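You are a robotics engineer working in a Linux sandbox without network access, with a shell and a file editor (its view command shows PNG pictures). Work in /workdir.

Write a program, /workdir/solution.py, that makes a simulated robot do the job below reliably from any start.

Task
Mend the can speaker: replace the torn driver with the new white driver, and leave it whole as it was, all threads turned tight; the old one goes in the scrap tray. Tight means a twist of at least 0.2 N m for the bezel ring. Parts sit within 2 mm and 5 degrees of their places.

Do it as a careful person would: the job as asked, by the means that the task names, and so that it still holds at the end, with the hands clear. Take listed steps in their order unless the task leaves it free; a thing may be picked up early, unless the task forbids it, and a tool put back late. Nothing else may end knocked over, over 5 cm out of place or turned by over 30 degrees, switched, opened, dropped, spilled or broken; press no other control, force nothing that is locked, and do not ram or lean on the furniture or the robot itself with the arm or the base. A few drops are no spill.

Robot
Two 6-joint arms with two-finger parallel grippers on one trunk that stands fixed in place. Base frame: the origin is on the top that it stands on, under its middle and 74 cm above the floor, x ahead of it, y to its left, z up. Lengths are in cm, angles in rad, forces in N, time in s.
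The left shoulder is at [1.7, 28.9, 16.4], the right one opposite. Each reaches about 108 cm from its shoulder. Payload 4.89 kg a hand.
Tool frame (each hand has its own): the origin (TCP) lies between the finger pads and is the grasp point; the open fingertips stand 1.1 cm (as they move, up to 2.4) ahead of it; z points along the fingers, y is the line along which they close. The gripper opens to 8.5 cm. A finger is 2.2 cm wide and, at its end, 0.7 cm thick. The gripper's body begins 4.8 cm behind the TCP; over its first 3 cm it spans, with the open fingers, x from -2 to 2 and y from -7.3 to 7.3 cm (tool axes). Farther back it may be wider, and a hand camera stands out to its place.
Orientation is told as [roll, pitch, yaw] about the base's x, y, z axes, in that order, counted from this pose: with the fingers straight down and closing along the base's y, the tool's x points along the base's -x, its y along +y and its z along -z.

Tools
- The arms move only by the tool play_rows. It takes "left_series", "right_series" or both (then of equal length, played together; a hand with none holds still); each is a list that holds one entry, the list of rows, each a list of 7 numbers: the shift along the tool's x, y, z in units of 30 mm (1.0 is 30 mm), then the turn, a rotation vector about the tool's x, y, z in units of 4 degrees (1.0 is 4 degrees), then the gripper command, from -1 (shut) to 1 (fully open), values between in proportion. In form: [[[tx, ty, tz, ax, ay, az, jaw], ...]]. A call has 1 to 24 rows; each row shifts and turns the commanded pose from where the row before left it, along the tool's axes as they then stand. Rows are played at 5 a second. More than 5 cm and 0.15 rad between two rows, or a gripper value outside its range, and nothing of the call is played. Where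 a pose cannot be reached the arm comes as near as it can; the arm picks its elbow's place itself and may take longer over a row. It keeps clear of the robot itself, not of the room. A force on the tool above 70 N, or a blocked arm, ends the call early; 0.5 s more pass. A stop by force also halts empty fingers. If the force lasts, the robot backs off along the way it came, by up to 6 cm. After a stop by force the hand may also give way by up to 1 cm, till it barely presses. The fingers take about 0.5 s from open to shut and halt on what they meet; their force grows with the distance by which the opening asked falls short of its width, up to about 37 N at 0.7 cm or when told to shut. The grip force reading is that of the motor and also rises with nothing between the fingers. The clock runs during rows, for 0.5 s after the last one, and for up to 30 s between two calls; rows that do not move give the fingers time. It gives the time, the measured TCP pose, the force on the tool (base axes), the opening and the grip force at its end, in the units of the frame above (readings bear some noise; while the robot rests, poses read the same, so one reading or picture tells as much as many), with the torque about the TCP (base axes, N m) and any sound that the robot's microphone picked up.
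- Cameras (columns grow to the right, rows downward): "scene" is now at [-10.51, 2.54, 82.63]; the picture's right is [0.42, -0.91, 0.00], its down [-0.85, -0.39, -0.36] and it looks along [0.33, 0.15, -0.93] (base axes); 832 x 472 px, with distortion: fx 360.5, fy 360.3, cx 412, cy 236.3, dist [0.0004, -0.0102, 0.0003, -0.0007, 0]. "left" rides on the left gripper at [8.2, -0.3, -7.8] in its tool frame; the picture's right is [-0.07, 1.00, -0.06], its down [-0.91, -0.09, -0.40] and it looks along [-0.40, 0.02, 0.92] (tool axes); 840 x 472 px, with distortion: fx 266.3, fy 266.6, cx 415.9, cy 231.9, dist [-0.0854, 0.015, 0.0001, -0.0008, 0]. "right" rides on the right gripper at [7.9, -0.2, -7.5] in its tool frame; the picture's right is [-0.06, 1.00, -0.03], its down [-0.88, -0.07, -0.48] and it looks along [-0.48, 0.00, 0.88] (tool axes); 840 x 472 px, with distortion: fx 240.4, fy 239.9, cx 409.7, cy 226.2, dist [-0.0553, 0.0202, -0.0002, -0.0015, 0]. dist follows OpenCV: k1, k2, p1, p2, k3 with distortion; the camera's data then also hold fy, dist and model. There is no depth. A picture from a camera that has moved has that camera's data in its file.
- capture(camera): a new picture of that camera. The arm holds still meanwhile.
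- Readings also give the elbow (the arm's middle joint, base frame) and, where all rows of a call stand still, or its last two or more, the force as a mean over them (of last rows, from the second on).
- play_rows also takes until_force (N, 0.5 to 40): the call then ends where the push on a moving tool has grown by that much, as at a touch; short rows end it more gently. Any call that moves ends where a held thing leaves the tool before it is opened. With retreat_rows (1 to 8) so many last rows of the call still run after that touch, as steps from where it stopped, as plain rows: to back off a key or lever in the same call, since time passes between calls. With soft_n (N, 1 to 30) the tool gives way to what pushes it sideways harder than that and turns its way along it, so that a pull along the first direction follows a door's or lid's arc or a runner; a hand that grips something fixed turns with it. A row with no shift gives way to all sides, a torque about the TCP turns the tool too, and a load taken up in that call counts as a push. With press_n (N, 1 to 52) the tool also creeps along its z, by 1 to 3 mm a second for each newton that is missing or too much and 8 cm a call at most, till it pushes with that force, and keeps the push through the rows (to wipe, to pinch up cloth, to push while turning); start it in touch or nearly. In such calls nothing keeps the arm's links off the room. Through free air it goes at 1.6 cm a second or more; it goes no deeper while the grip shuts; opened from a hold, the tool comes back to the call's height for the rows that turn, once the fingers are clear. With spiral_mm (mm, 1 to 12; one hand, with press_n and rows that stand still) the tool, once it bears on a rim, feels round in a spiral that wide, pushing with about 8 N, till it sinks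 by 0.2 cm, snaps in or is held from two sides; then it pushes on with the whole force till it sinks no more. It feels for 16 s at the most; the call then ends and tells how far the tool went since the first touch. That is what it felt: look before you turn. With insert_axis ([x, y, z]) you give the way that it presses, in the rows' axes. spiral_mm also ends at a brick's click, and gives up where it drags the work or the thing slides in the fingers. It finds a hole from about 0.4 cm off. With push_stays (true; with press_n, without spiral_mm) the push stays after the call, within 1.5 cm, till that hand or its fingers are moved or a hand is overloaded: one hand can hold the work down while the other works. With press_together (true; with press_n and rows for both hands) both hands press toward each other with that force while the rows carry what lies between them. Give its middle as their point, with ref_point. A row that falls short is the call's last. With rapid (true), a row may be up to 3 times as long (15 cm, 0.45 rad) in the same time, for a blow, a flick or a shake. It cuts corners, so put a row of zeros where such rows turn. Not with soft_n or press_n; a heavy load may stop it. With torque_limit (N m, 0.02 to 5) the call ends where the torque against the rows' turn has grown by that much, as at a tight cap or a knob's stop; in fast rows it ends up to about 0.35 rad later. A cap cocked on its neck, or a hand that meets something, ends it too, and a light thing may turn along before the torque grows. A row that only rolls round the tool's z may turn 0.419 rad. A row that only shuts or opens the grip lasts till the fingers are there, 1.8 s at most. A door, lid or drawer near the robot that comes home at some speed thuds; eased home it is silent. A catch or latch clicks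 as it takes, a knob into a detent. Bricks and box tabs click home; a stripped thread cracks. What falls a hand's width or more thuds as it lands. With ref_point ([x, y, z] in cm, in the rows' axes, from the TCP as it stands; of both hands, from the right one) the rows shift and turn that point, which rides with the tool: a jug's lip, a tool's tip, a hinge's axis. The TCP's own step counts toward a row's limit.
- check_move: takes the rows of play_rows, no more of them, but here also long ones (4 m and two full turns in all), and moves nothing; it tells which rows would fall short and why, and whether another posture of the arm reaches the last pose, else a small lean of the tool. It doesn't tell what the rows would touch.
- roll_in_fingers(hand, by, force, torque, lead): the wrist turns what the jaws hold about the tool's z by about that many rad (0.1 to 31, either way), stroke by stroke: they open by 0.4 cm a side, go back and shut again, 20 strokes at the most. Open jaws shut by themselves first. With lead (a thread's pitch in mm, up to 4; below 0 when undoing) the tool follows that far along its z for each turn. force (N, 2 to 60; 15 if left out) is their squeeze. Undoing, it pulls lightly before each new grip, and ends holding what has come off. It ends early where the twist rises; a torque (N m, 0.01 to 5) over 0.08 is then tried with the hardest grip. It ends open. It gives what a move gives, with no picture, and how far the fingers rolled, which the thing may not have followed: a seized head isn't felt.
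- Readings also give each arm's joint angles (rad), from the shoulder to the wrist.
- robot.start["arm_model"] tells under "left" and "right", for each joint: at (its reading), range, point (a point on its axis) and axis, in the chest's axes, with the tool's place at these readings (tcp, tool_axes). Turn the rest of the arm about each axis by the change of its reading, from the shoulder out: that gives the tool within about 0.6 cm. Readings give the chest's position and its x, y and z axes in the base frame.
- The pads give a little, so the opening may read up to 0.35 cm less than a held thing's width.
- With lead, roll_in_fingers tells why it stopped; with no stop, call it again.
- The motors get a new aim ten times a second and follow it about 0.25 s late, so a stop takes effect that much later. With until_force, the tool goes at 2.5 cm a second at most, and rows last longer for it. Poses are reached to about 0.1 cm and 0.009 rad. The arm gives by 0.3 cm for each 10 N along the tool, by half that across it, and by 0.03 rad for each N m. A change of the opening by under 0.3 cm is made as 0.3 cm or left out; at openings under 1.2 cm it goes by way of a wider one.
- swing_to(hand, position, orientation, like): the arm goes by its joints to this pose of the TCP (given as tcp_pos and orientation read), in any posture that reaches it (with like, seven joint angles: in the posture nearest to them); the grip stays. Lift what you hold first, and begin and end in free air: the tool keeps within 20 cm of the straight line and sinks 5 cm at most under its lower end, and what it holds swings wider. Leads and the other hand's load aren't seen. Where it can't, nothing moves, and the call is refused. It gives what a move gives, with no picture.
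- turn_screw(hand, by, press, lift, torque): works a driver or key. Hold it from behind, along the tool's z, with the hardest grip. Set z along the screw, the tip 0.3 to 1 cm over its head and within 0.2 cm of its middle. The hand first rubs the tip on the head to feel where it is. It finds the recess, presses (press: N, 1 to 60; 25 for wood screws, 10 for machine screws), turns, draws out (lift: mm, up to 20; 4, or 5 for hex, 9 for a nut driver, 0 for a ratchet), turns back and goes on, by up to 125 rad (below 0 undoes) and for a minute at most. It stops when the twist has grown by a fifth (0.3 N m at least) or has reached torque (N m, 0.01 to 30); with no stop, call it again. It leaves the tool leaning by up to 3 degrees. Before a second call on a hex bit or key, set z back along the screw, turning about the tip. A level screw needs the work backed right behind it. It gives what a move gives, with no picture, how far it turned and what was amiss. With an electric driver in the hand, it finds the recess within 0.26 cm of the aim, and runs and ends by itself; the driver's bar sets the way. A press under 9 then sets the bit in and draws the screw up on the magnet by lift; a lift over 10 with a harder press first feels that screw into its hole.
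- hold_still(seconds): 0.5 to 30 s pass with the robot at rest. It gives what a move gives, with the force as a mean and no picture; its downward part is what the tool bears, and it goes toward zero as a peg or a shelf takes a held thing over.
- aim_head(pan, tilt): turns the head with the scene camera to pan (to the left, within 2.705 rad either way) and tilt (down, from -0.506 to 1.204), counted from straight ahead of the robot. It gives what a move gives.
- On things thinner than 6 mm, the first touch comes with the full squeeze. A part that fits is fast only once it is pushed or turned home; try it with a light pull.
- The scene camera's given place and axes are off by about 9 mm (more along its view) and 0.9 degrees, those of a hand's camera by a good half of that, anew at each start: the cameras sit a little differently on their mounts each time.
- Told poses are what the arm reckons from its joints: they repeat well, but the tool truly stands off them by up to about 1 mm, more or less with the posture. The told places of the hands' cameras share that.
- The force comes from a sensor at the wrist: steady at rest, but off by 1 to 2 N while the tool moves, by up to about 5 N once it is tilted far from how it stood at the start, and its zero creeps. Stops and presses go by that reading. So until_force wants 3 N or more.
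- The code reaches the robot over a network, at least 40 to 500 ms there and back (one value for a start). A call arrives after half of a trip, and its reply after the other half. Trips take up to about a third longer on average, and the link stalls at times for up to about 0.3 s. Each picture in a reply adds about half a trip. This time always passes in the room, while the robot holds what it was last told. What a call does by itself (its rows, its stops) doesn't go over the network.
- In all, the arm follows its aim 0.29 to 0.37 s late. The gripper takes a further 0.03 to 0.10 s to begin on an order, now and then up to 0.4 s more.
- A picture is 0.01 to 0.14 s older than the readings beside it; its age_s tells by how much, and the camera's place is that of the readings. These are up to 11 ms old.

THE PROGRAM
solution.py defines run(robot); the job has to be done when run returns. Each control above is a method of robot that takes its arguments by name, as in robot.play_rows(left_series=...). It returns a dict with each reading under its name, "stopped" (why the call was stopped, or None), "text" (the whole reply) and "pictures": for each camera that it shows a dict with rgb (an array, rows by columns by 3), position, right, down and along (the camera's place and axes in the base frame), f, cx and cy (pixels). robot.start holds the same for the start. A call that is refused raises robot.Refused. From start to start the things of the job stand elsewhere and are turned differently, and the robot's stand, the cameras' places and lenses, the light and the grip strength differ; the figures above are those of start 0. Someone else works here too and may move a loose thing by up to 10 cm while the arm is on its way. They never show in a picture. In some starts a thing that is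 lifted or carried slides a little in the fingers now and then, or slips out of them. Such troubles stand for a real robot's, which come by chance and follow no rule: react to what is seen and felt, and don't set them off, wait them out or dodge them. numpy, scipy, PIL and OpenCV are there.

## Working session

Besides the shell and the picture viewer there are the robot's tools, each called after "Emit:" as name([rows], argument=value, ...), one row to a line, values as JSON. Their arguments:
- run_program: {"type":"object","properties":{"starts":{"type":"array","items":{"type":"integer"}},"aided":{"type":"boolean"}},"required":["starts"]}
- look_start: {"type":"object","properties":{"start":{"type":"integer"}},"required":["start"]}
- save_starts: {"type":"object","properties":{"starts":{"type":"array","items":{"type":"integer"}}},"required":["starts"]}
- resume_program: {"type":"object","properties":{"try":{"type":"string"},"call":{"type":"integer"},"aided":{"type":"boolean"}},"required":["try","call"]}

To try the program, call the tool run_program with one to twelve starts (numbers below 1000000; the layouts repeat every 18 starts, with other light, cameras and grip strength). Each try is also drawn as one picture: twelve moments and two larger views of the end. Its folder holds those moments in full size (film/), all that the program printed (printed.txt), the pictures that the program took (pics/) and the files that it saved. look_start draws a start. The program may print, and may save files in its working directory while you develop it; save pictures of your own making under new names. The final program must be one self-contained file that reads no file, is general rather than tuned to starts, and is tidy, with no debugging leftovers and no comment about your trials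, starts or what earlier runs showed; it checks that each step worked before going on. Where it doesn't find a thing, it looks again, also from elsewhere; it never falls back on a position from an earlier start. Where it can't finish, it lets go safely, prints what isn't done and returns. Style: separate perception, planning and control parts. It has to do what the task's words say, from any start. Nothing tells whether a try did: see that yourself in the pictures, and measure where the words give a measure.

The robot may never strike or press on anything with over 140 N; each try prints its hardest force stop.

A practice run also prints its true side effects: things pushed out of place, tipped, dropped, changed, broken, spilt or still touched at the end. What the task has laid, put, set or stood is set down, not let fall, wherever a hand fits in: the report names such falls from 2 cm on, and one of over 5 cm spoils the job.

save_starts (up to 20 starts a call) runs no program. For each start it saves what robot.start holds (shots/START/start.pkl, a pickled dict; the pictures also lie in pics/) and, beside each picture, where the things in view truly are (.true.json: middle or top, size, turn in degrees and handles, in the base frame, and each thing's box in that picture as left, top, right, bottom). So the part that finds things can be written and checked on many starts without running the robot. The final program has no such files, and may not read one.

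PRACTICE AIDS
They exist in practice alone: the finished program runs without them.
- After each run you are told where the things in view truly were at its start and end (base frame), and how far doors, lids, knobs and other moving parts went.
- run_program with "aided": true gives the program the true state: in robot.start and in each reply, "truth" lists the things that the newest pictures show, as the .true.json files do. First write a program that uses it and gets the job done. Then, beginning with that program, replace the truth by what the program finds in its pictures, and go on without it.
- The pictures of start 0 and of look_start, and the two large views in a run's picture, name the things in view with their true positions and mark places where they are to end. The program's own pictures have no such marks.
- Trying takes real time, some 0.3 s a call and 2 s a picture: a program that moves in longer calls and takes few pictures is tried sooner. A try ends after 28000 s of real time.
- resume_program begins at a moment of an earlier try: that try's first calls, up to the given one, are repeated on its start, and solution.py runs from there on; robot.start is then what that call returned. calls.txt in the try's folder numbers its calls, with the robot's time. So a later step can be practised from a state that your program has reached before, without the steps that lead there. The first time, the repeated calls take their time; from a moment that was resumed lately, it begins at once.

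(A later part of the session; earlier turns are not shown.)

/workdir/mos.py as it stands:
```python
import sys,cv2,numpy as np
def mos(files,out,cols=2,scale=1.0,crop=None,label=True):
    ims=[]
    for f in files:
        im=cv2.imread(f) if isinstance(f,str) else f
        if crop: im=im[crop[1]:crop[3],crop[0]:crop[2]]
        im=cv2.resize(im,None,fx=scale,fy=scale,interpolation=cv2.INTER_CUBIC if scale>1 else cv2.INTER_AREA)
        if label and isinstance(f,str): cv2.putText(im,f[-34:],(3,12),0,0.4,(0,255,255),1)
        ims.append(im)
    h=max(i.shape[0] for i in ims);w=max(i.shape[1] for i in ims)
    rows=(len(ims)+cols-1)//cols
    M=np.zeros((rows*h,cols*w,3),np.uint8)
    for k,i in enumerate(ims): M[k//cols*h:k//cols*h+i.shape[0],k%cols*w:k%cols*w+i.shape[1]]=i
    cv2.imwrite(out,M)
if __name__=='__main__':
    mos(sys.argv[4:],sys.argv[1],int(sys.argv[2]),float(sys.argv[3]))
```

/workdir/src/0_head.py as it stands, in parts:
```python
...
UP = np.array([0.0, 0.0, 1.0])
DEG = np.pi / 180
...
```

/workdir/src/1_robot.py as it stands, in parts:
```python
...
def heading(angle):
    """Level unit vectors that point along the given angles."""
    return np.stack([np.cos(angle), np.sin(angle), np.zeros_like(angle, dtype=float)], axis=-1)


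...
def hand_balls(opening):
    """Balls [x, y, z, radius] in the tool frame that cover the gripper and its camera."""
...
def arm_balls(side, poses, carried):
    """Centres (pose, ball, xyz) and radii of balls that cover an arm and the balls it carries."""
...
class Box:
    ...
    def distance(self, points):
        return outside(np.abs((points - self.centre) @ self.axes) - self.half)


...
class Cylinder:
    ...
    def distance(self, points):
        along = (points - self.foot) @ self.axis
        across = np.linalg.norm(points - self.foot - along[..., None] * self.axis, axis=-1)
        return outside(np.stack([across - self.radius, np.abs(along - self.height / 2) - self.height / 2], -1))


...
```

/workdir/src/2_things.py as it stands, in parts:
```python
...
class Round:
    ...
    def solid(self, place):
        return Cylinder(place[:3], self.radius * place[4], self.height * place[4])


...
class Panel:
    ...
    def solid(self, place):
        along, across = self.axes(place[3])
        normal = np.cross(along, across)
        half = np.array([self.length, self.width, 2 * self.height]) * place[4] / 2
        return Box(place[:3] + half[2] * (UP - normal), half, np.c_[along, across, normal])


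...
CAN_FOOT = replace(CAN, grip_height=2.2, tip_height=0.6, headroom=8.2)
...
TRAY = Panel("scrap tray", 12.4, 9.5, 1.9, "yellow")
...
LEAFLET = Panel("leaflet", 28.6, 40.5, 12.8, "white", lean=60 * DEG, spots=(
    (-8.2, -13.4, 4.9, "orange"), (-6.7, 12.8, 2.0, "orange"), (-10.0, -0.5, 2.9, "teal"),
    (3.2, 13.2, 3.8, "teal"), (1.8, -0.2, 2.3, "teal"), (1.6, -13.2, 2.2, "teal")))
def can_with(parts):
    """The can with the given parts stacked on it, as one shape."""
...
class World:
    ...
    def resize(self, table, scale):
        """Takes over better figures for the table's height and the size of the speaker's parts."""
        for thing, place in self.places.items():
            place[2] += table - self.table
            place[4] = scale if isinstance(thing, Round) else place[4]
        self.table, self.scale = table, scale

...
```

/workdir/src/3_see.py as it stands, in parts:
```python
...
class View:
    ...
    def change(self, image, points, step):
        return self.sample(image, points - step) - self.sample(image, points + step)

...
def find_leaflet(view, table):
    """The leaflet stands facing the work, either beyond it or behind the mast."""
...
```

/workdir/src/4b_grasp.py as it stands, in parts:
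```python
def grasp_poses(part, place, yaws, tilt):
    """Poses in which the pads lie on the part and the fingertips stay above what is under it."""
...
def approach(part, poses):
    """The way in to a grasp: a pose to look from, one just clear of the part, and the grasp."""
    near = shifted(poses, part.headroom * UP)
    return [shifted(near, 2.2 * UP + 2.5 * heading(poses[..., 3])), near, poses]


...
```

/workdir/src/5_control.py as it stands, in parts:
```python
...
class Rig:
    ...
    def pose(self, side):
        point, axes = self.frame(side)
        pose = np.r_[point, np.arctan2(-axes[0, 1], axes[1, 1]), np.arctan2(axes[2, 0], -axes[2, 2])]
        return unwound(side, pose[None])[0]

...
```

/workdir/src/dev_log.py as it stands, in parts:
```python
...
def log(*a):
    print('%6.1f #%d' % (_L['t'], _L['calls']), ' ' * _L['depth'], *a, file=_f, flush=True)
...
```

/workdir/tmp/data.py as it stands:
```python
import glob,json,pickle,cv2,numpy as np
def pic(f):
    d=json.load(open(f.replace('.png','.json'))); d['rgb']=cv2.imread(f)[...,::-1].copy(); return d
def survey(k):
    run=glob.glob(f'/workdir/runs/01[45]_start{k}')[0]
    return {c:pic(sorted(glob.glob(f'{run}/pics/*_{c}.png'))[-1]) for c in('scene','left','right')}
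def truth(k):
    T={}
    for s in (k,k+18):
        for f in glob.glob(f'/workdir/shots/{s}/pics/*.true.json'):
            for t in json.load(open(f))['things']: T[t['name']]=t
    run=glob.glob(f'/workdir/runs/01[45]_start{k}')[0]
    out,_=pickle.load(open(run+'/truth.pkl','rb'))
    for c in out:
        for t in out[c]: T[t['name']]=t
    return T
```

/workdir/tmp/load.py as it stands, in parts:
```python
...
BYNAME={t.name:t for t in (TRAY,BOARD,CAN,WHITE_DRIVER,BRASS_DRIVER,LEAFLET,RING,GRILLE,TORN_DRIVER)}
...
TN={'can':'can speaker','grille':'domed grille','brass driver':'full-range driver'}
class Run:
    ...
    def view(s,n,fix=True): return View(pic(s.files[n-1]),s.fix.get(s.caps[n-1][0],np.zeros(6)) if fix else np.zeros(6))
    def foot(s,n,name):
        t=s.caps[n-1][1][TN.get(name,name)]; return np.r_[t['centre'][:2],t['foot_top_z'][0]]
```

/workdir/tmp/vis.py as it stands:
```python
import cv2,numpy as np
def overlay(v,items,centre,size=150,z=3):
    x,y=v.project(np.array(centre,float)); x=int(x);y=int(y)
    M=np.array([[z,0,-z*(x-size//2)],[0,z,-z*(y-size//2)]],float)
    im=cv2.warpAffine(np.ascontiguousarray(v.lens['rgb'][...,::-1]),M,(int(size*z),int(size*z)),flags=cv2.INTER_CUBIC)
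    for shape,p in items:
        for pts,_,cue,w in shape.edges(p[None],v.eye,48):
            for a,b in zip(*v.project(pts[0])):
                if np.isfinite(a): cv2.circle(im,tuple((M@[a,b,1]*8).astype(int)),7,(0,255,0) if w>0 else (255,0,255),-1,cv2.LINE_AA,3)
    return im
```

```bash
cd /workdir && grep Vise runs/016_start7/log.txt; ls runs/017_start7/film; cat > tmp/t4.py <<'EOF'
exec(open('tmp/load.py').read())
ims=[]
for d,ns in (('017_start1',(34,38,42,46)),('017_start7',(33,37,41,45))):
    R=Run(d)
    for n in ns:
        v=R.view(n); f=R.foot(n,'can')+[0,0,6]
        items=[(can_with([BYNAME[x] for x in l['stack']]) if l['name']=='can' else BYNAME[l['name']],l['result']) for l in R.looks if l['n']==n and l['result'] is not None]
        ims.append(overlay(v,items,f,210,1.5))
mos(ims,'tmp/a.png',4)
F=sorted(glob.glob('runs/017_start7/film/*'))
mos(F[:12:2]+sorted(glob.glob('runs/017_start12/film/*'))[-3:],'tmp/b.png',3,0.5)
EOF
python3 tmp/t4.py
```

```text
  82.0 #58   Vise(left t63 y60 15..105)
00_0s.png
01_22s.png
02_58s.png
03_81s.png
04_105s.png
05_138s.png
06_201s.png
07_251s.png
08_315s.png
09_389s.png
10_539s.png
11_604s.png
```

View /workdir/tmp/a.png

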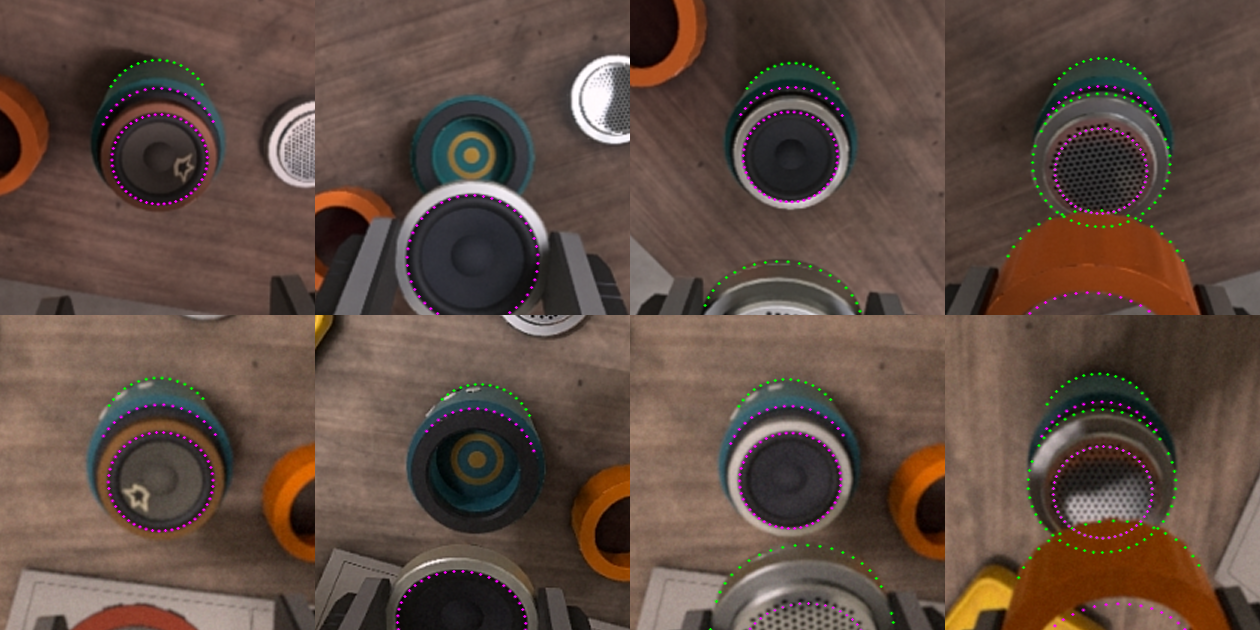

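View /workdir/tmp/b.png

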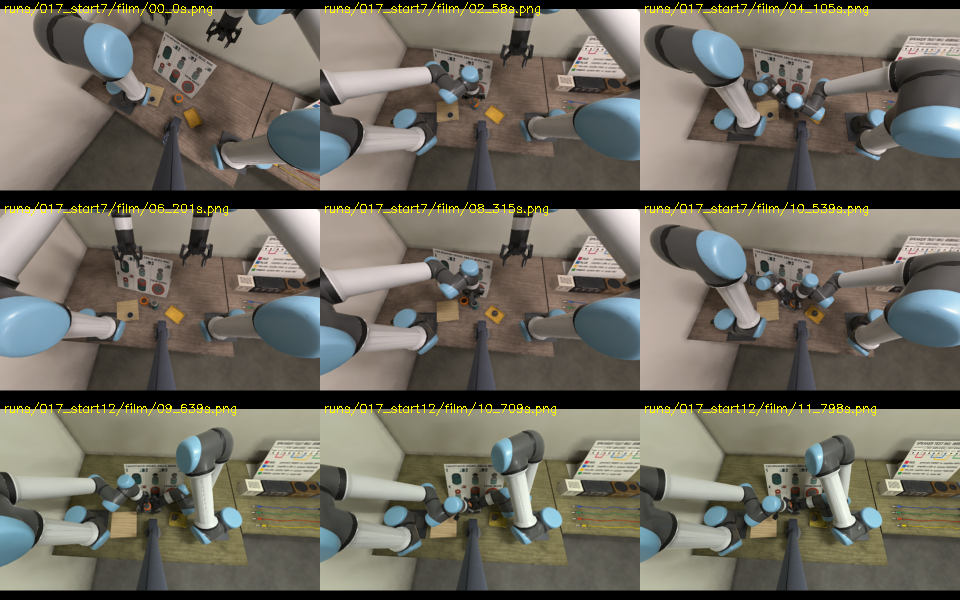

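```bash
cd /workdir && cat > tmp/t4.py <<'EOF'
exec(open('tmp/load.py').read())
R=Run('017_start7')
T=truth(7)['leaflet']; print(T)
for n,c in enumerate(R.caps,1):
    if c[0]=='scene': L=find_leaflet(R.view(n),-.8 if n>1 else 0); print(n,L)
def ballgap(side,pose,w,solid):
    c,r=arm_balls(side,pose[None],hand_balls(w)); d=solid.distance(c[0])-r; i=d.argmin(); return round(d[i],2),i,c[0][i],r[i]
can=np.array([21.1,5.4,-.8,0,1.09])
for p in approach(CAN_FOOT,grasp_poses(CAN_FOOT,can,55*DEG,63*DEG)): print(ballgap('left',p,7.3,LEAFLET.solid(L)))
for n,c in enumerate(R.caps,1):
    if 'leaflet' in c[2]: print(n,c[1]['leaflet']['centre'],end=' ')
v=R.view(18); im=np.ascontiguousarray(v.lens['rgb'][...,::-1])
ims=[overlay(v,[(LEAFLET,L)],L[:3]+[0,0,12],260,1.6)]
for f in ('03_81s','04_105s','06_201s','09_389s','11_604s'):
    v.lens['rgb']=cv2.resize(cv2.imread(f'runs/017_start7/film/{f}.png'),(832,472))[...,::-1]; ims.append(overlay(v,[(LEAFLET,L)],L[:3]+[0,0,12],260,1.6))
mos(ims,'tmp/a.png',3)
can=np.array([17.1,4.1,-.7,0,1.])
p=grasp_poses(CAN_FOOT,can,-70*DEG,63*DEG); print(ballgap('right',p,5.5,TRAY.solid(np.array([9.4,-17.8,-.7,83*DEG,1.01]))),truth(12)['scrap tray'])
print(R.caps[-1][3].keys())
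EOF
python3 tmp/t4.py; tail -3 runs/017_start12/calls.txt | cut -c1-300
```

```text
{'name': 'leaflet', 'centre': [42.4, 14.1, 12.2], 'size': [41.0, 18.8, 25.9], 'yaw': -105.0, 'tilt': 0, 'foot_top_z': [-0.8, 25.1]}
1 [38.9  13.95  0.   -0.28  1.02]
18 [39.65 14.4  -0.8  -0.26  1.02]
(np.float64(6.3), np.int64(66), array([29.62,  7.55, 14.11]), np.float64(1.5))
(np.float64(5.95), np.int64(66), array([28.19,  5.5 , 11.91]), np.float64(1.5))
(np.float64(1.85), np.int64(66), array([28.19,  5.5 ,  3.71]), np.float64(1.5))
1 [42.4, 14.1, 12.2] 2 [42.4, 14.1, 12.2] 3 [42.4, 14.1, 12.2] 4 [42.4, 14.1, 12.2] 5 [42.4, 14.1, 12.2] 6 [42.4, 14.1, 12.2] 7 [42.4, 14.1, 12.2] 8 [42.4, 14.1, 12.2] 9 [42.4, 14.1, 12.2] 10 [42.4, 14.1, 12.2] 11 [42.4, 14.1, 12.2] 12 [42.4, 14.1, 12.2] 13 [42.4, 14.1, 12.2] 14 [42.4, 14.1, 12.2] 15 [42.4, 14.1, 12.2] 16 [42.4, 14.1, 12.2] 17 [42.4, 14.1, 12.2] 18 [42.4, 14.1, 12.2] 19 [42.4, 14.1, 12.2] 20 [42.4, 14.1, 12.2] 21 [42.4, 14.1, 12.2] 22 [42.4, 14.1, 12.2] 23 [42.4, 14.1, 12.2] 24 [42.4, 14.1, 12.2] 25 [42.4, 14.1, 12.2] 26 [42.4, 14.1, 12.2] 27 [42.4, 14.1, 12.2] 28 [42.4, 14.1, 12.2] 29 [42.4, 14.1, 12.2] 30 [42.4, 14.1, 12.2] 31 [42.4, 14.1, 12.2] 32 [42.4, 14.1, 12.2] 33 [42.4, 14.1, 12.2] 34 [42.4, 14.1, 12.2] 35 [42.4, 14.1, 12.2] 36 [42.4, 14.1, 12.2] 37 [42.4, 14.1, 12.2] 38 [42.4, 14.1, 12.2] 39 [42.4, 14.1, 12.2] 40 [42.4, 14.1, 12.2] 41 [42.4, 14.1, 12.2] 42 [42.4, 14.1, 12.2] 43 [42.4, 14.1, 12.2] 44 [42.4, 14.1, 12.2] 45 [42.4, 14.1, 12.2] 46 [42.4, 14.1, 12.2] 47 [42.4, 14.1, 12.2] 48 [42.4, 14.1, 12.2] (np.float64(3.59), np.int64(33), array([ 14.51, -22.33,   9.77]), np.float64(5.0)) {'name': 'scrap tray', 'centre': [9.4, -17.8, 0.2], 'size': [12.2, 10.0, 1.9], 'yaw': -97.0, 'tilt': 0, 'foot_top_z': [-0.7, 1.1]}
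dict_keys(['stopped', 't', 'left_tcp_pos', 'left_orientation', 'left_force', 'left_moment', 'left_gripper_width', 'left_grip_force', 'left_joint angles', 'left_elbow', 'right_tcp_pos', 'right_orientation', 'right_force', 'right_moment', 'right_gripper_width', 'right_grip_force', 'right_joint angles', 'right_elbow', "left joints allow a turn about the tool's z of", 'chest position', 'chest axes', 'head pan, tilt'])
456 794.5 s play_rows
457 795.9 s play_rows
458 797.6 s play_rows
```

View /workdir/tmp/a.png

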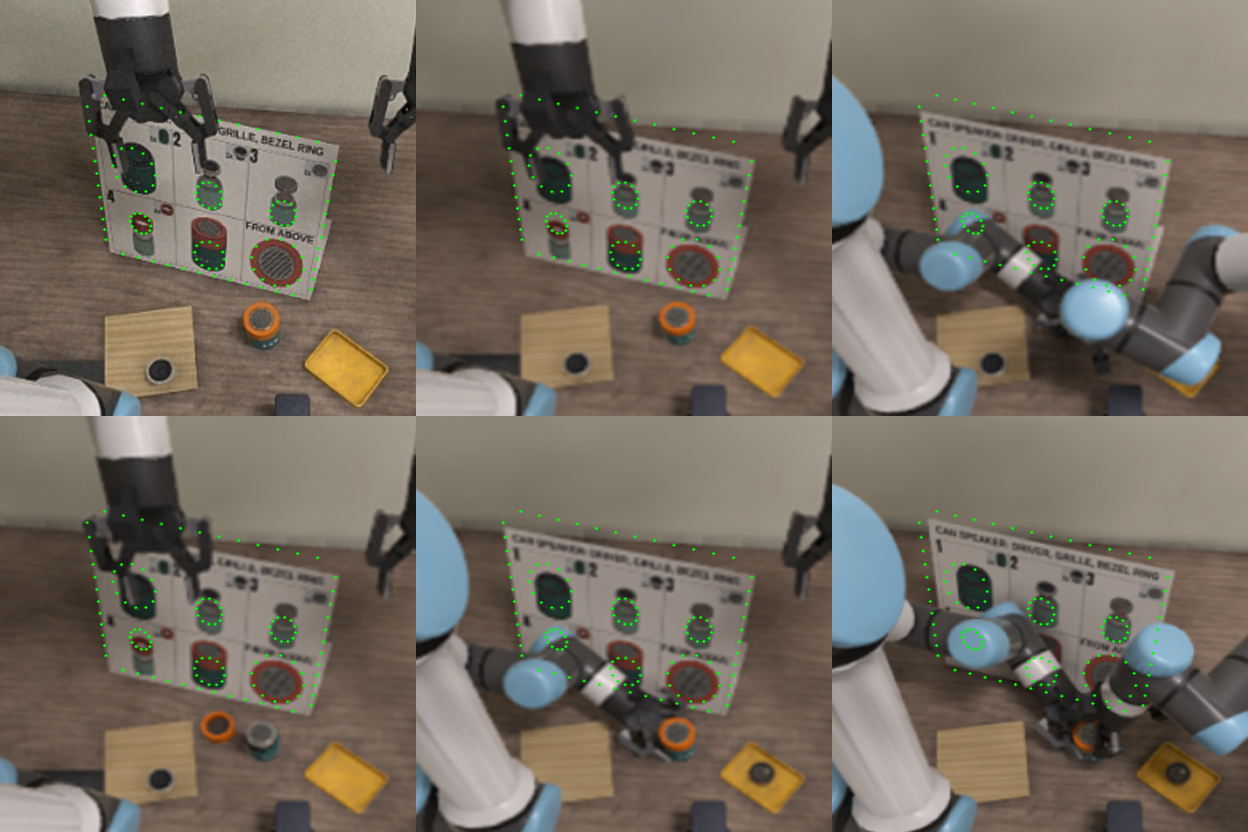

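```bash
cd /workdir && cat > tmp/rims.py <<'EOF'
exec(open('tmp/load.py').read())
from collections import defaultdict
import re
acc=defaultdict(list)
rr=np.arange(1.2,3.0,.015)
for d in sorted(glob.glob('runs/017_*')):
    R=Run(d[5:])
    for l in R.looks:
        if l['n']<20: continue
        name=l['name']; key=name if name!='can' else 'can+'+(l['stack'][-1] if l['stack'] else '')
        f=R.foot(l['n'],name); sc=l['guess'][4]
        if TN.get(name,name) not in R.caps[l['n']-1][2]: continue
        f[2]=(f[2]+l['guess'][2])/2
        v=R.view(l['n']); out=heading(np.linspace(0,2*np.pi,90,endpoint=False))
        hh=(np.arange(-.3,3.0,.03) if name!='can' else np.arange(4.6,7.9,.03))
        P=f+sc*(rr[None,:,None,None]*out+hh[:,None,None,None]*UP)
        g=np.linalg.norm(v.change(np.log(v.rgb+15),P.reshape(-1,90,3),.03*out),axis=-1).reshape(len(hh),len(rr),90)
        acc[key].append(np.nanmean(np.minimum(g,.6),axis=2))
from scipy.ndimage import maximum_filter,gaussian_filter
ims=[]
for key,L in acc.items():
    M=gaussian_filter(np.mean(L,axis=0),1); h0=4.6 if key.startswith('can') else -.3
    pk=np.argwhere((M==maximum_filter(M,9))&(M>.5*M.max()))
    print(key,len(L),sorted([(round(float(M[i,j]),2),round(float(rr[j]),3),round(float(h0+.03*i),2)) for i,j in pk],reverse=True)[:6])
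    im=cv2.applyColorMap((255*M[::-1]/M.max()).astype(np.uint8),cv2.COLORMAP_JET); im=cv2.resize(im,(300,300)); cv2.putText(im,key,(3,290),0,.5,(255,255,255)); ims.append(im)
mos(ims,'tmp/a.png',4)
EOF
python3 tmp/rims.py 2>&1 | grep -v Warn
```

```text
can+bezel ring 18 [(0.35, 1.92, 7.48), (0.19, 2.79, 7.45), (0.18, 2.805, 5.62)]
can+grille 11 [(0.23, 2.445, 6.97), (0.21, 2.37, 5.89), (0.21, 2.34, 5.68), (0.21, 2.31, 5.5), (0.2, 2.43, 6.28), (0.19, 2.43, 5.17)]
can+torn driver 6 [(0.39, 1.845, 6.49), (0.32, 1.425, 6.31), (0.29, 2.19, 6.43), (0.28, 1.605, 7.06), (0.27, 2.445, 5.17), (0.26, 2.1, 5.92)]
white driver 11 [(0.49, 1.815, 2.58), (0.28, 2.205, 2.52), (0.26, 2.19, 1.8)]
can+ 5 [(0.2, 2.46, 5.59), (0.2, 1.785, 5.59), (0.2, 1.695, 5.23), (0.18, 2.73, 5.05), (0.17, 1.725, 7.15), (0.17, 1.425, 6.04)]
grille 10 [(0.23, 2.4, 0.93), (0.19, 1.845, 1.11), (0.19, 1.575, 1.41), (0.18, 1.875, 1.38), (0.17, 1.695, 1.56), (0.17, 1.62, 0.81)]
can+white driver 5 [(0.47, 1.815, 6.46), (0.37, 2.22, 6.31), (0.33, 2.16, 5.56), (0.31, 2.37, 5.05), (0.31, 1.92, 7.09)]
bezel ring 10 [(0.34, 1.98, 2.4), (0.24, 2.79, 2.43)]
```

View /workdir/tmp/a.png

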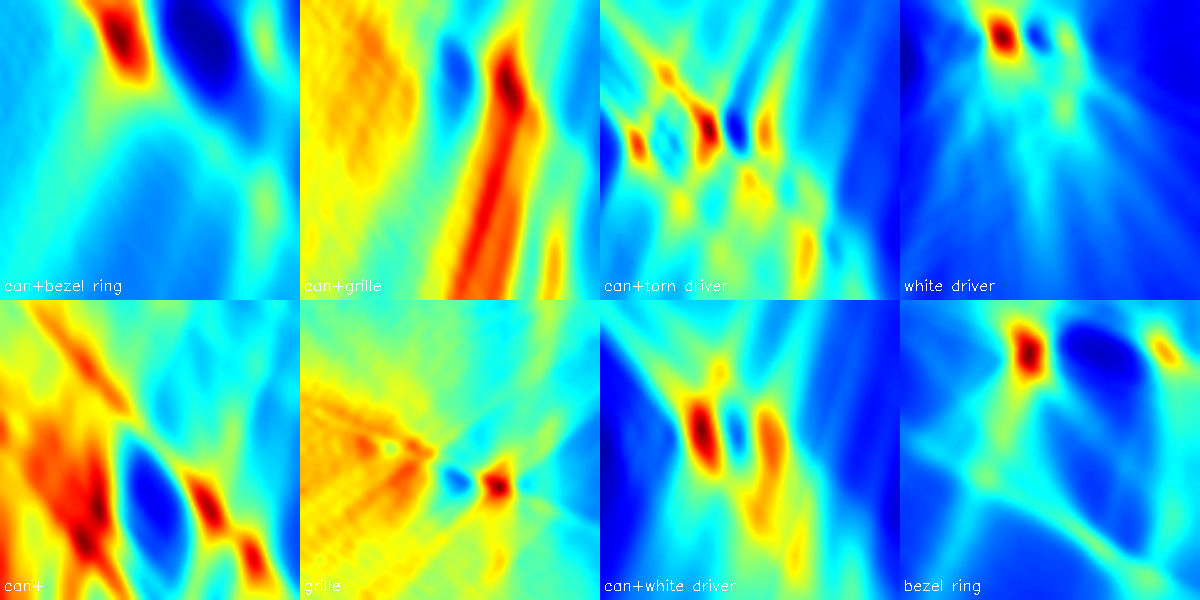

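```bash
cd /workdir && cat build.sh && wc -l src/*.py && cat src/0_head.py src/1_robot.py src/2_things.py
```

```text
#!/bin/bash
cd /workdir; cat $(ls src/[0-9]*.py | LC_ALL=C sort) > solution.py
for f in "$@"; do cat src/dev_$f.py >> solution.py; done
python3 -m pyflakes solution.py 2>/dev/null | head; python3 -c "compile(open('solution.py').read(),'s','exec')"; wc -l solution.py
   23 src/0_head.py
  158 src/1_robot.py
  171 src/2_things.py
  226 src/3_see.py
  133 src/4_plan.py
  190 src/4b_grasp.py
   97 src/5_control.py
  285 src/6_skills.py
   97 src/7_job.py
   85 src/dev_log.py
   21 src/dev_survey.py
   14 src/dev_truth.py
 1500 total
"""Mend the can speaker: swap its torn driver for the white one.

Lengths are in cm, angles in rad, forces in N and torques in N m.  A hand's pose is the array
[x, y, z, yaw, tilt] of its TCP: the fingers always close along a level line, and a positive tilt
leans the hand toward the yaw direction with its camera on the upper side.
"""
from dataclasses import dataclass, field, replace

import cv2
import numpy as np
from scipy.optimize import least_squares
from scipy.spatial.transform import Rotation

SIDES = ("left", "right")
OTHER = {"left": "right", "right": "left"}
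UP = np.array([0.0, 0.0, 1.0])
DEG = np.pi / 180


class Failure(Exception):
    """A step did not work."""


# ======================================================================================
# Model of the robot
# ======================================================================================

FULL_OPENING = 8.5
FINGERS_DOWN = np.diag([-1.0, 1.0, -1.0])
MIRROR = {"left": np.array([1.0, 1.0, 1.0]), "right": np.array([1.0, -1.0, 1.0])}
SHOULDER = np.array([6.0, 42.0, 16.4])
UPPER_ARM, FOREARM, WRIST_OFFSET, WRIST_LINK, HAND_LENGTH = 42.5, 39.2, 13.4, 10.0, 24.2
JOINT_RANGE = np.array([[-2.8, 2.8], [-1.5, 1.8], [0.3, 2.8], [-1.0, 4.6], [0.3, 2.8], [-2.95, 2.95]])
LINK_RADII = (7.0, 7.0, 7.5, 6.5, 5.3, 5.0, 5.0, 4.6)
LINK_BALLS = (3, 3, 9, 4, 10, 4, 4, 4)
LINK_OF_BALL = np.repeat(np.arange(len(LINK_BALLS)), LINK_BALLS)


def dot(a, b):
    return np.sum(a * b, axis=-1)


def heading(angle):
    """Level unit vectors that point along the given angles."""
    return np.stack([np.cos(angle), np.sin(angle), np.zeros_like(angle, dtype=float)], axis=-1)


def tool_axes(poses):
    """The tool's x, y and z axes as columns, for one pose or many."""
    return Rotation.from_euler("ZY", np.asarray(poses)[..., 3:5]).as_matrix() @ FINGERS_DOWN


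def shifted(poses, shift):
    return poses + np.asarray(shift) @ np.eye(3, 5)


def fingertip_reach(opening):
    """How far the fingertips stand ahead of the TCP; they swing on an arc as the jaws move."""
    swing = 0.6556 - (FULL_OPENING - opening) / 11.43
    return 1.1 + 5.45 * (np.sqrt(1 - swing ** 2) - 0.755)


def joint_angles(side, poses):
    """Elbow-up inverse kinematics; NaN where a pose is out of reach."""
    axes = tool_axes(poses)
    x, z = axes[:, :, 0] * MIRROR[side], axes[:, :, 2] * MIRROR[side]
    wrist = poses[:, :3] * MIRROR[side] - HAND_LENGTH * z - SHOULDER
    with np.errstate(invalid="ignore"):
        pan = np.arctan2(wrist[:, 1], wrist[:, 0])
        pan += np.arcsin(WRIST_OFFSET / np.hypot(wrist[:, 0], wrist[:, 1]))
        ahead = heading(pan)
        pitch = np.arctan2(-dot(z, ahead), -z[:, 2])
        link = np.cos(pitch)[:, None] * ahead - np.sin(pitch)[:, None] * UP
        end = wrist - WRIST_LINK * link
        out, high = dot(end, ahead), end[:, 2]
        elbow = np.arccos((out ** 2 + high ** 2 - UPPER_ARM ** 2 - FOREARM ** 2) / (2 * UPPER_ARM * FOREARM))
        lift = np.arctan2(out, high) - np.arctan2(FOREARM * np.sin(elbow), UPPER_ARM + FOREARM * np.cos(elbow))
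        bend = np.arccos(-dot(z, np.cross(UP, ahead)))
        roll = np.arctan2(dot(x, np.cross(z, link)), -dot(x, link))
    return np.c_[-pan, lift, elbow, lift + elbow - pitch, bend, roll]


def unwound(side, poses):
    """The same poses with the yaw counted as the wrist winds, so that they can be blended."""
    joints = np.nan_to_num(joint_angles(side, poses))
    wound = (joints[:, 5] - joints[:, 0]) * MIRROR[side][1]
    result = poses.copy()
    result[:, 3] += 2 * np.pi * np.round((wound - poses[:, 3]) / (2 * np.pi))
    return result


def hand_balls(opening):
    """Balls [x, y, z, radius] in the tool frame that cover the gripper and its camera."""
    tip, half = fingertip_reach(opening), opening / 2
    one_side = [[x, half + 0.7, tip - back, 0.7] for back in (0.7, 1.65, 2.6, 3.6) for x in (-0.5, 0.5)]
    one_side += [[0, half + 0.7, tip - 5, 1.5], [0, half + 2.1, tip - 5.4, 1.5],
                 [0, half / 2 + 3.7, tip / 2 - 7, 1.5], [0, half / 7 + 5, tip - 9.9, 1.5],
                 [0, half / 3 + 1.3, -6.4, 2.1], [0, 2.6, -8.8, 2.3],
                 [-4.3, 0.8, -9, 1.45], [-4.3, 0.8, -11, 1.45]]
    middle = [[0, 0, -6.6, 2.1], [0, 0, -10.6, 3.8], [0, 0, -13, 3.9], [8.5, -0.2, -9, 1.9], [5.8, 0, -10.3, 1.2]]
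    return np.vstack([one_side, np.array(one_side) * [1, -1, 1, 1], middle])


def arm_balls(side, poses, carried):
    """Centres (pose, ball, xyz) and radii of balls that cover an arm and the balls it carries."""
    joints = joint_angles(side, poses)
    axes = tool_axes(poses)
    ahead = heading(-joints[:, 0])
    inward = np.cross(ahead, UP)

    def pitched(angle):
        return np.sin(angle)[:, None] * ahead + np.cos(angle)[:, None] * UP

    upper = pitched(joints[:, 1])
    fore = pitched(joints[:, 1] + joints[:, 2])
    link = pitched(joints[:, 1] + joints[:, 2] - joints[:, 3] + np.pi / 2)
    along = axes[:, :, 2] * MIRROR[side]
    shoulder = np.broadcast_to(SHOULDER, ahead.shape)
    elbow = shoulder + 0.7 * inward + UPPER_ARM * upper
    wrist1 = elbow + FOREARM * fore
    wrist2 = wrist1 + 12.7 * inward
    wrist3 = wrist2 + WRIST_LINK * link
    links = [(shoulder - 12 * UP, shoulder + UP),
             (shoulder + 5 * inward, shoulder + 15 * inward),
             (shoulder + 15 * inward - 2.5 * upper, shoulder + 15 * inward + UPPER_ARM * upper),
             (elbow + inward, elbow + 12 * inward),
             (elbow + 3 * fore, wrist1 - 2 * fore),
             (wrist1 - 2 * inward, wrist2 - 3 * inward),
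             (wrist2 - 2 * link, wrist3 - 2 * link),
             (wrist3 - 2 * along, wrist3 + 8 * along)]
    centres = [np.linspace(a, b, count, axis=1) * MIRROR[side] for (a, b), count in zip(links, LINK_BALLS)]
    centres.append(poses[:, None, :3] + carried[:, :3] @ axes.transpose(0, 2, 1))
    return np.concatenate(centres, axis=1), np.r_[np.repeat(LINK_RADII, LINK_BALLS), carried[:, 3]]


@dataclass
class Hand:
    """A hand's pose and opening, with balls in its tool frame that cover what it holds."""
    pose: np.ndarray
    opening: float = FULL_OPENING
    load: np.ndarray = field(default_factory=lambda: np.zeros((0, 4)))

    def balls(self):
        return np.vstack([hand_balls(self.opening), self.load])


def outside(excess):
    """Signed distance from a solid, given the excess over its half size along each axis."""
    return np.linalg.norm(np.maximum(excess, 0), axis=-1) + np.minimum(excess.max(axis=-1), 0)


@dataclass
class Box:
    centre: np.ndarray
    half: np.ndarray
    axes: np.ndarray = field(default_factory=lambda: np.eye(3))

    def distance(self, points):
        return outside(np.abs((points - self.centre) @ self.axes) - self.half)


@dataclass
class Cylinder:
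    foot: np.ndarray
    radius: float
    height: float
    axis: np.ndarray = field(default_factory=UP.copy)

    def distance(self, points):
        along = (points - self.foot) @ self.axis
        across = np.linalg.norm(points - self.foot - along[..., None] * self.axis, axis=-1)
        return outside(np.stack([across - self.radius, np.abs(along - self.height / 2) - self.height / 2], -1))


MAST = (Cylinder(np.array([0, 0, -1.0]), 6.5, 2.0),
        Cylinder(np.zeros(3), 5.7, 8.0),
        Box(np.array([-2.0, 0, 9.2]), np.array([10.2, 2.8, 1.5])),
        Cylinder(np.array([0, 0, 10.0]), 2.5, 75.0, np.array([-0.21, 0, 0.978])),
        Cylinder(np.array([-13.0, 0, 76.0]), 8.0, 14.0))


# ======================================================================================
# Models of the things.  A thing's place is the array [x, y, z, yaw, scale] of its foot.
# ======================================================================================

@dataclass(frozen=True)
class Rim:
    """A circular edge with more of a colour cue inside than outside (less, if weight < 0).

    It shows at the height `near` where the wall faces the camera and at `far` elsewhere;
    NaN stands for a side on which it does not show.
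    """
    radius: float
    near: float
    far: float
    cue: str
    weight: float = 1.0


@dataclass(frozen=True, eq=False)
class Round:
    """An upright round part, at scale 1."""
    name: str
    radius: float
    height: float
    rims: tuple
    seat: float = 0.0          # height of its foot in the whole speaker
    grip_height: float = 0.0   # where the pads press on it
    tip_height: float = 0.0    # how far down the fingertips may reach
    most_tilt: float = 0.25    # how far the hand may lean as it grips
    headroom: float = 3.4      # how far the hand has to rise from its grip to be clear

    def edges(self, places, eye, count):
        outward = heading(np.linspace(0, 2 * np.pi, count, endpoint=False))
        foot, scale = places[:, None, :3], places[:, None, 4:]
        facing = ((eye - places[:, :3]) @ outward.T)[..., None] / scale
        for rim in self.rims:
            height = np.where(facing > rim.radius, rim.near, rim.far)
            yield foot + scale * (rim.radius * outward + height * UP), outward, rim.cue, rim.weight

    def solid(self, place):
        return Cylinder(place[:3], self.radius * place[4], self.height * place[4])


@dataclass(frozen=True, eq=False)
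class Panel:
    """A rectangular face whose middle is at the given height; it may lean up toward its yaw."""
    name: str
    length: float
    width: float
    height: float
    cue: str
    lean: float = 0.0
    spots: tuple = ()          # round prints on it: (along, across, radius, cue)

    @property
    def radius(self):
        return np.hypot(self.length, self.width) / 2

    def axes(self, yaw):
        along = np.cos(self.lean) * heading(yaw) + np.sin(self.lean) * UP
        return along, heading(yaw + np.pi / 2)

    def edges(self, places, eye, count):
        along, across = self.axes(places[:, None, 3])
        foot, scale = places[:, None, :3], places[:, None, 4:]
        spread = np.linspace(-0.42, 0.42, count // 4)[:, None]
        for outward, depth, side in ((along, self.length, across * self.width), (across, self.width, along * self.length)):
            for sign in (-1, 1):
                points = foot + scale * (self.height * UP + sign * outward * depth / 2 + spread * side)
                yield points, sign * outward, self.cue, 1.0
        angles = np.linspace(0, 2 * np.pi, count // 4, endpoint=False)[:, None]
        outward = np.cos(angles) * along + np.sin(angles) * across
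        for up, aside, radius, cue in self.spots:
            yield foot + scale * (self.height * UP + up * along + aside * across + radius * outward), outward, cue, 1.0

    def solid(self, place):
        along, across = self.axes(place[3])
        normal = np.cross(along, across)
        half = np.array([self.length, self.width, 2 * self.height]) * place[4] / 2
        return Box(place[:3] + half[2] * (UP - normal), half, np.c_[along, across, normal])


def driver(name, cue):
    return Round(name, 2.18, 2.6, (Rim(1.79, 2.6, 2.6, cue, -1.0),), seat=3.9, grip_height=2.3, tip_height=1.95)


WHITE_DRIVER = replace(driver("white driver", "white"), most_tilt=0.65)
TORN_DRIVER = driver("torn driver", "orange")
BRASS_DRIVER = driver("brass driver", "light")
GRILLE = Round("grille", 2.39, 1.3, seat=6.2, grip_height=0.5, tip_height=0.15, rims=(
    Rim(2.39, 0.0, 0.8, "any"), Rim(1.55, 1.3, 1.3, "any", 0.4), Rim(1.55, 1.3, 1.3, "light", -0.3)))
RING = Round("bezel ring", 2.79, 2.4, seat=5.1, grip_height=1.6, tip_height=0.3, rims=(
    Rim(2.74, 0.0, 2.4, "orange"), Rim(1.93, 2.4, np.nan, "orange", -1.0)))
CAN = Round("can", 2.75, 5.7, grip_height=4.0, tip_height=1.0, most_tilt=0.9, headroom=6.2, rims=(
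    Rim(2.75, 0.0, np.nan, "teal"),))
CAN_FOOT = replace(CAN, grip_height=2.2, tip_height=0.6, headroom=8.2)
CAN_NECK = Rim(2.42, 5.05, np.nan, "teal", -1.0)
RING_LIP = Rim(1.93, np.nan, 7.5, "orange", -1.0)
TRAY = Panel("scrap tray", 12.4, 9.5, 1.9, "yellow")
TRAY_FLOOR = 0.4
BOARD = Panel("spares board", 17.0, 17.0, 0.9, "light")
LEAFLET = Panel("leaflet", 28.6, 40.5, 12.8, "white", lean=60 * DEG, spots=(
    (-8.2, -13.4, 4.9, "orange"), (-6.7, 12.8, 2.0, "orange"), (-10.0, -0.5, 2.9, "teal"),
    (3.2, 13.2, 3.8, "teal"), (1.8, -0.2, 2.3, "teal"), (1.6, -13.2, 2.2, "teal")))


def can_with(parts):
    """The can with the given parts stacked on it, as one shape."""
    rims = (*CAN.rims, RING_LIP if RING in parts else CAN_NECK)
    if not parts:
        return replace(CAN, rims=rims)
    top = parts[-1]
    raised = (replace(rim, near=rim.near + top.seat, far=rim.far + top.seat) for rim in top.rims)
    return replace(CAN, height=top.seat + top.height, rims=(*rims, *raised))


SPEAKER = can_with([TORN_DRIVER, GRILLE, RING])
LOOSE_THINGS = (TRAY, BOARD, CAN, RING, TORN_DRIVER, WHITE_DRIVER, GRILLE, BRASS_DRIVER)
THREAD_TURN, THREAD_LEAD = 620 * DEG, 0.2 / (2 * np.pi)


@dataclass
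class World:
    """What is known about the things."""
    table: float = 0.0
    scale: float = 1.03
    front_edge: np.ndarray = None
    places: dict = field(default_factory=dict)
    stack: list = field(default_factory=lambda: [TORN_DRIVER, GRILLE, RING])

    def shape(self, thing):
        return can_with(self.stack) if thing is CAN else thing

    def seat(self, part):
        return shifted(self.places[CAN], part.seat * self.scale * UP)

    def place(self, thing):
        return self.seat(thing) if thing in (*self.stack, CAN_FOOT) else self.places[thing]

    def remove(self, part):
        self.places.pop(part, None)
        self.stack = [other for other in self.stack if other is not part]

    def resize(self, table, scale):
        """Takes over better figures for the table's height and the size of the speaker's parts."""
        for thing, place in self.places.items():
            place[2] += table - self.table
            place[4] = scale if isinstance(thing, Round) else place[4]
        self.table, self.scale = table, scale

    def solids(self, without=()):
        return [self.shape(thing).solid(place) for thing, place in self.places.items() if thing not in without]

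    def support(self, place, among=(CAN, TRAY, BOARD)):
        """The thing that a foot at this place stands on, or None for the table."""
        for thing in among:
            if thing in self.places:
                point = np.r_[place[:2], self.places[thing][2] + 0.3]
                if thing.solid(self.places[thing]).distance(point) < 0:
                    return thing
        return None

    def standing(self, spot):
        """The place of a part that stands at this spot, on the table or on what lies there."""
        rise = {None: 0.0, TRAY: TRAY_FLOOR, BOARD: BOARD.height}[self.support(spot, (TRAY, BOARD))]
        return np.array([spot[0], spot[1], self.table + rise, 0.0, self.scale])

    def moved(self, thing, place):
        return replace(self, places={**self.places, thing: place})
```

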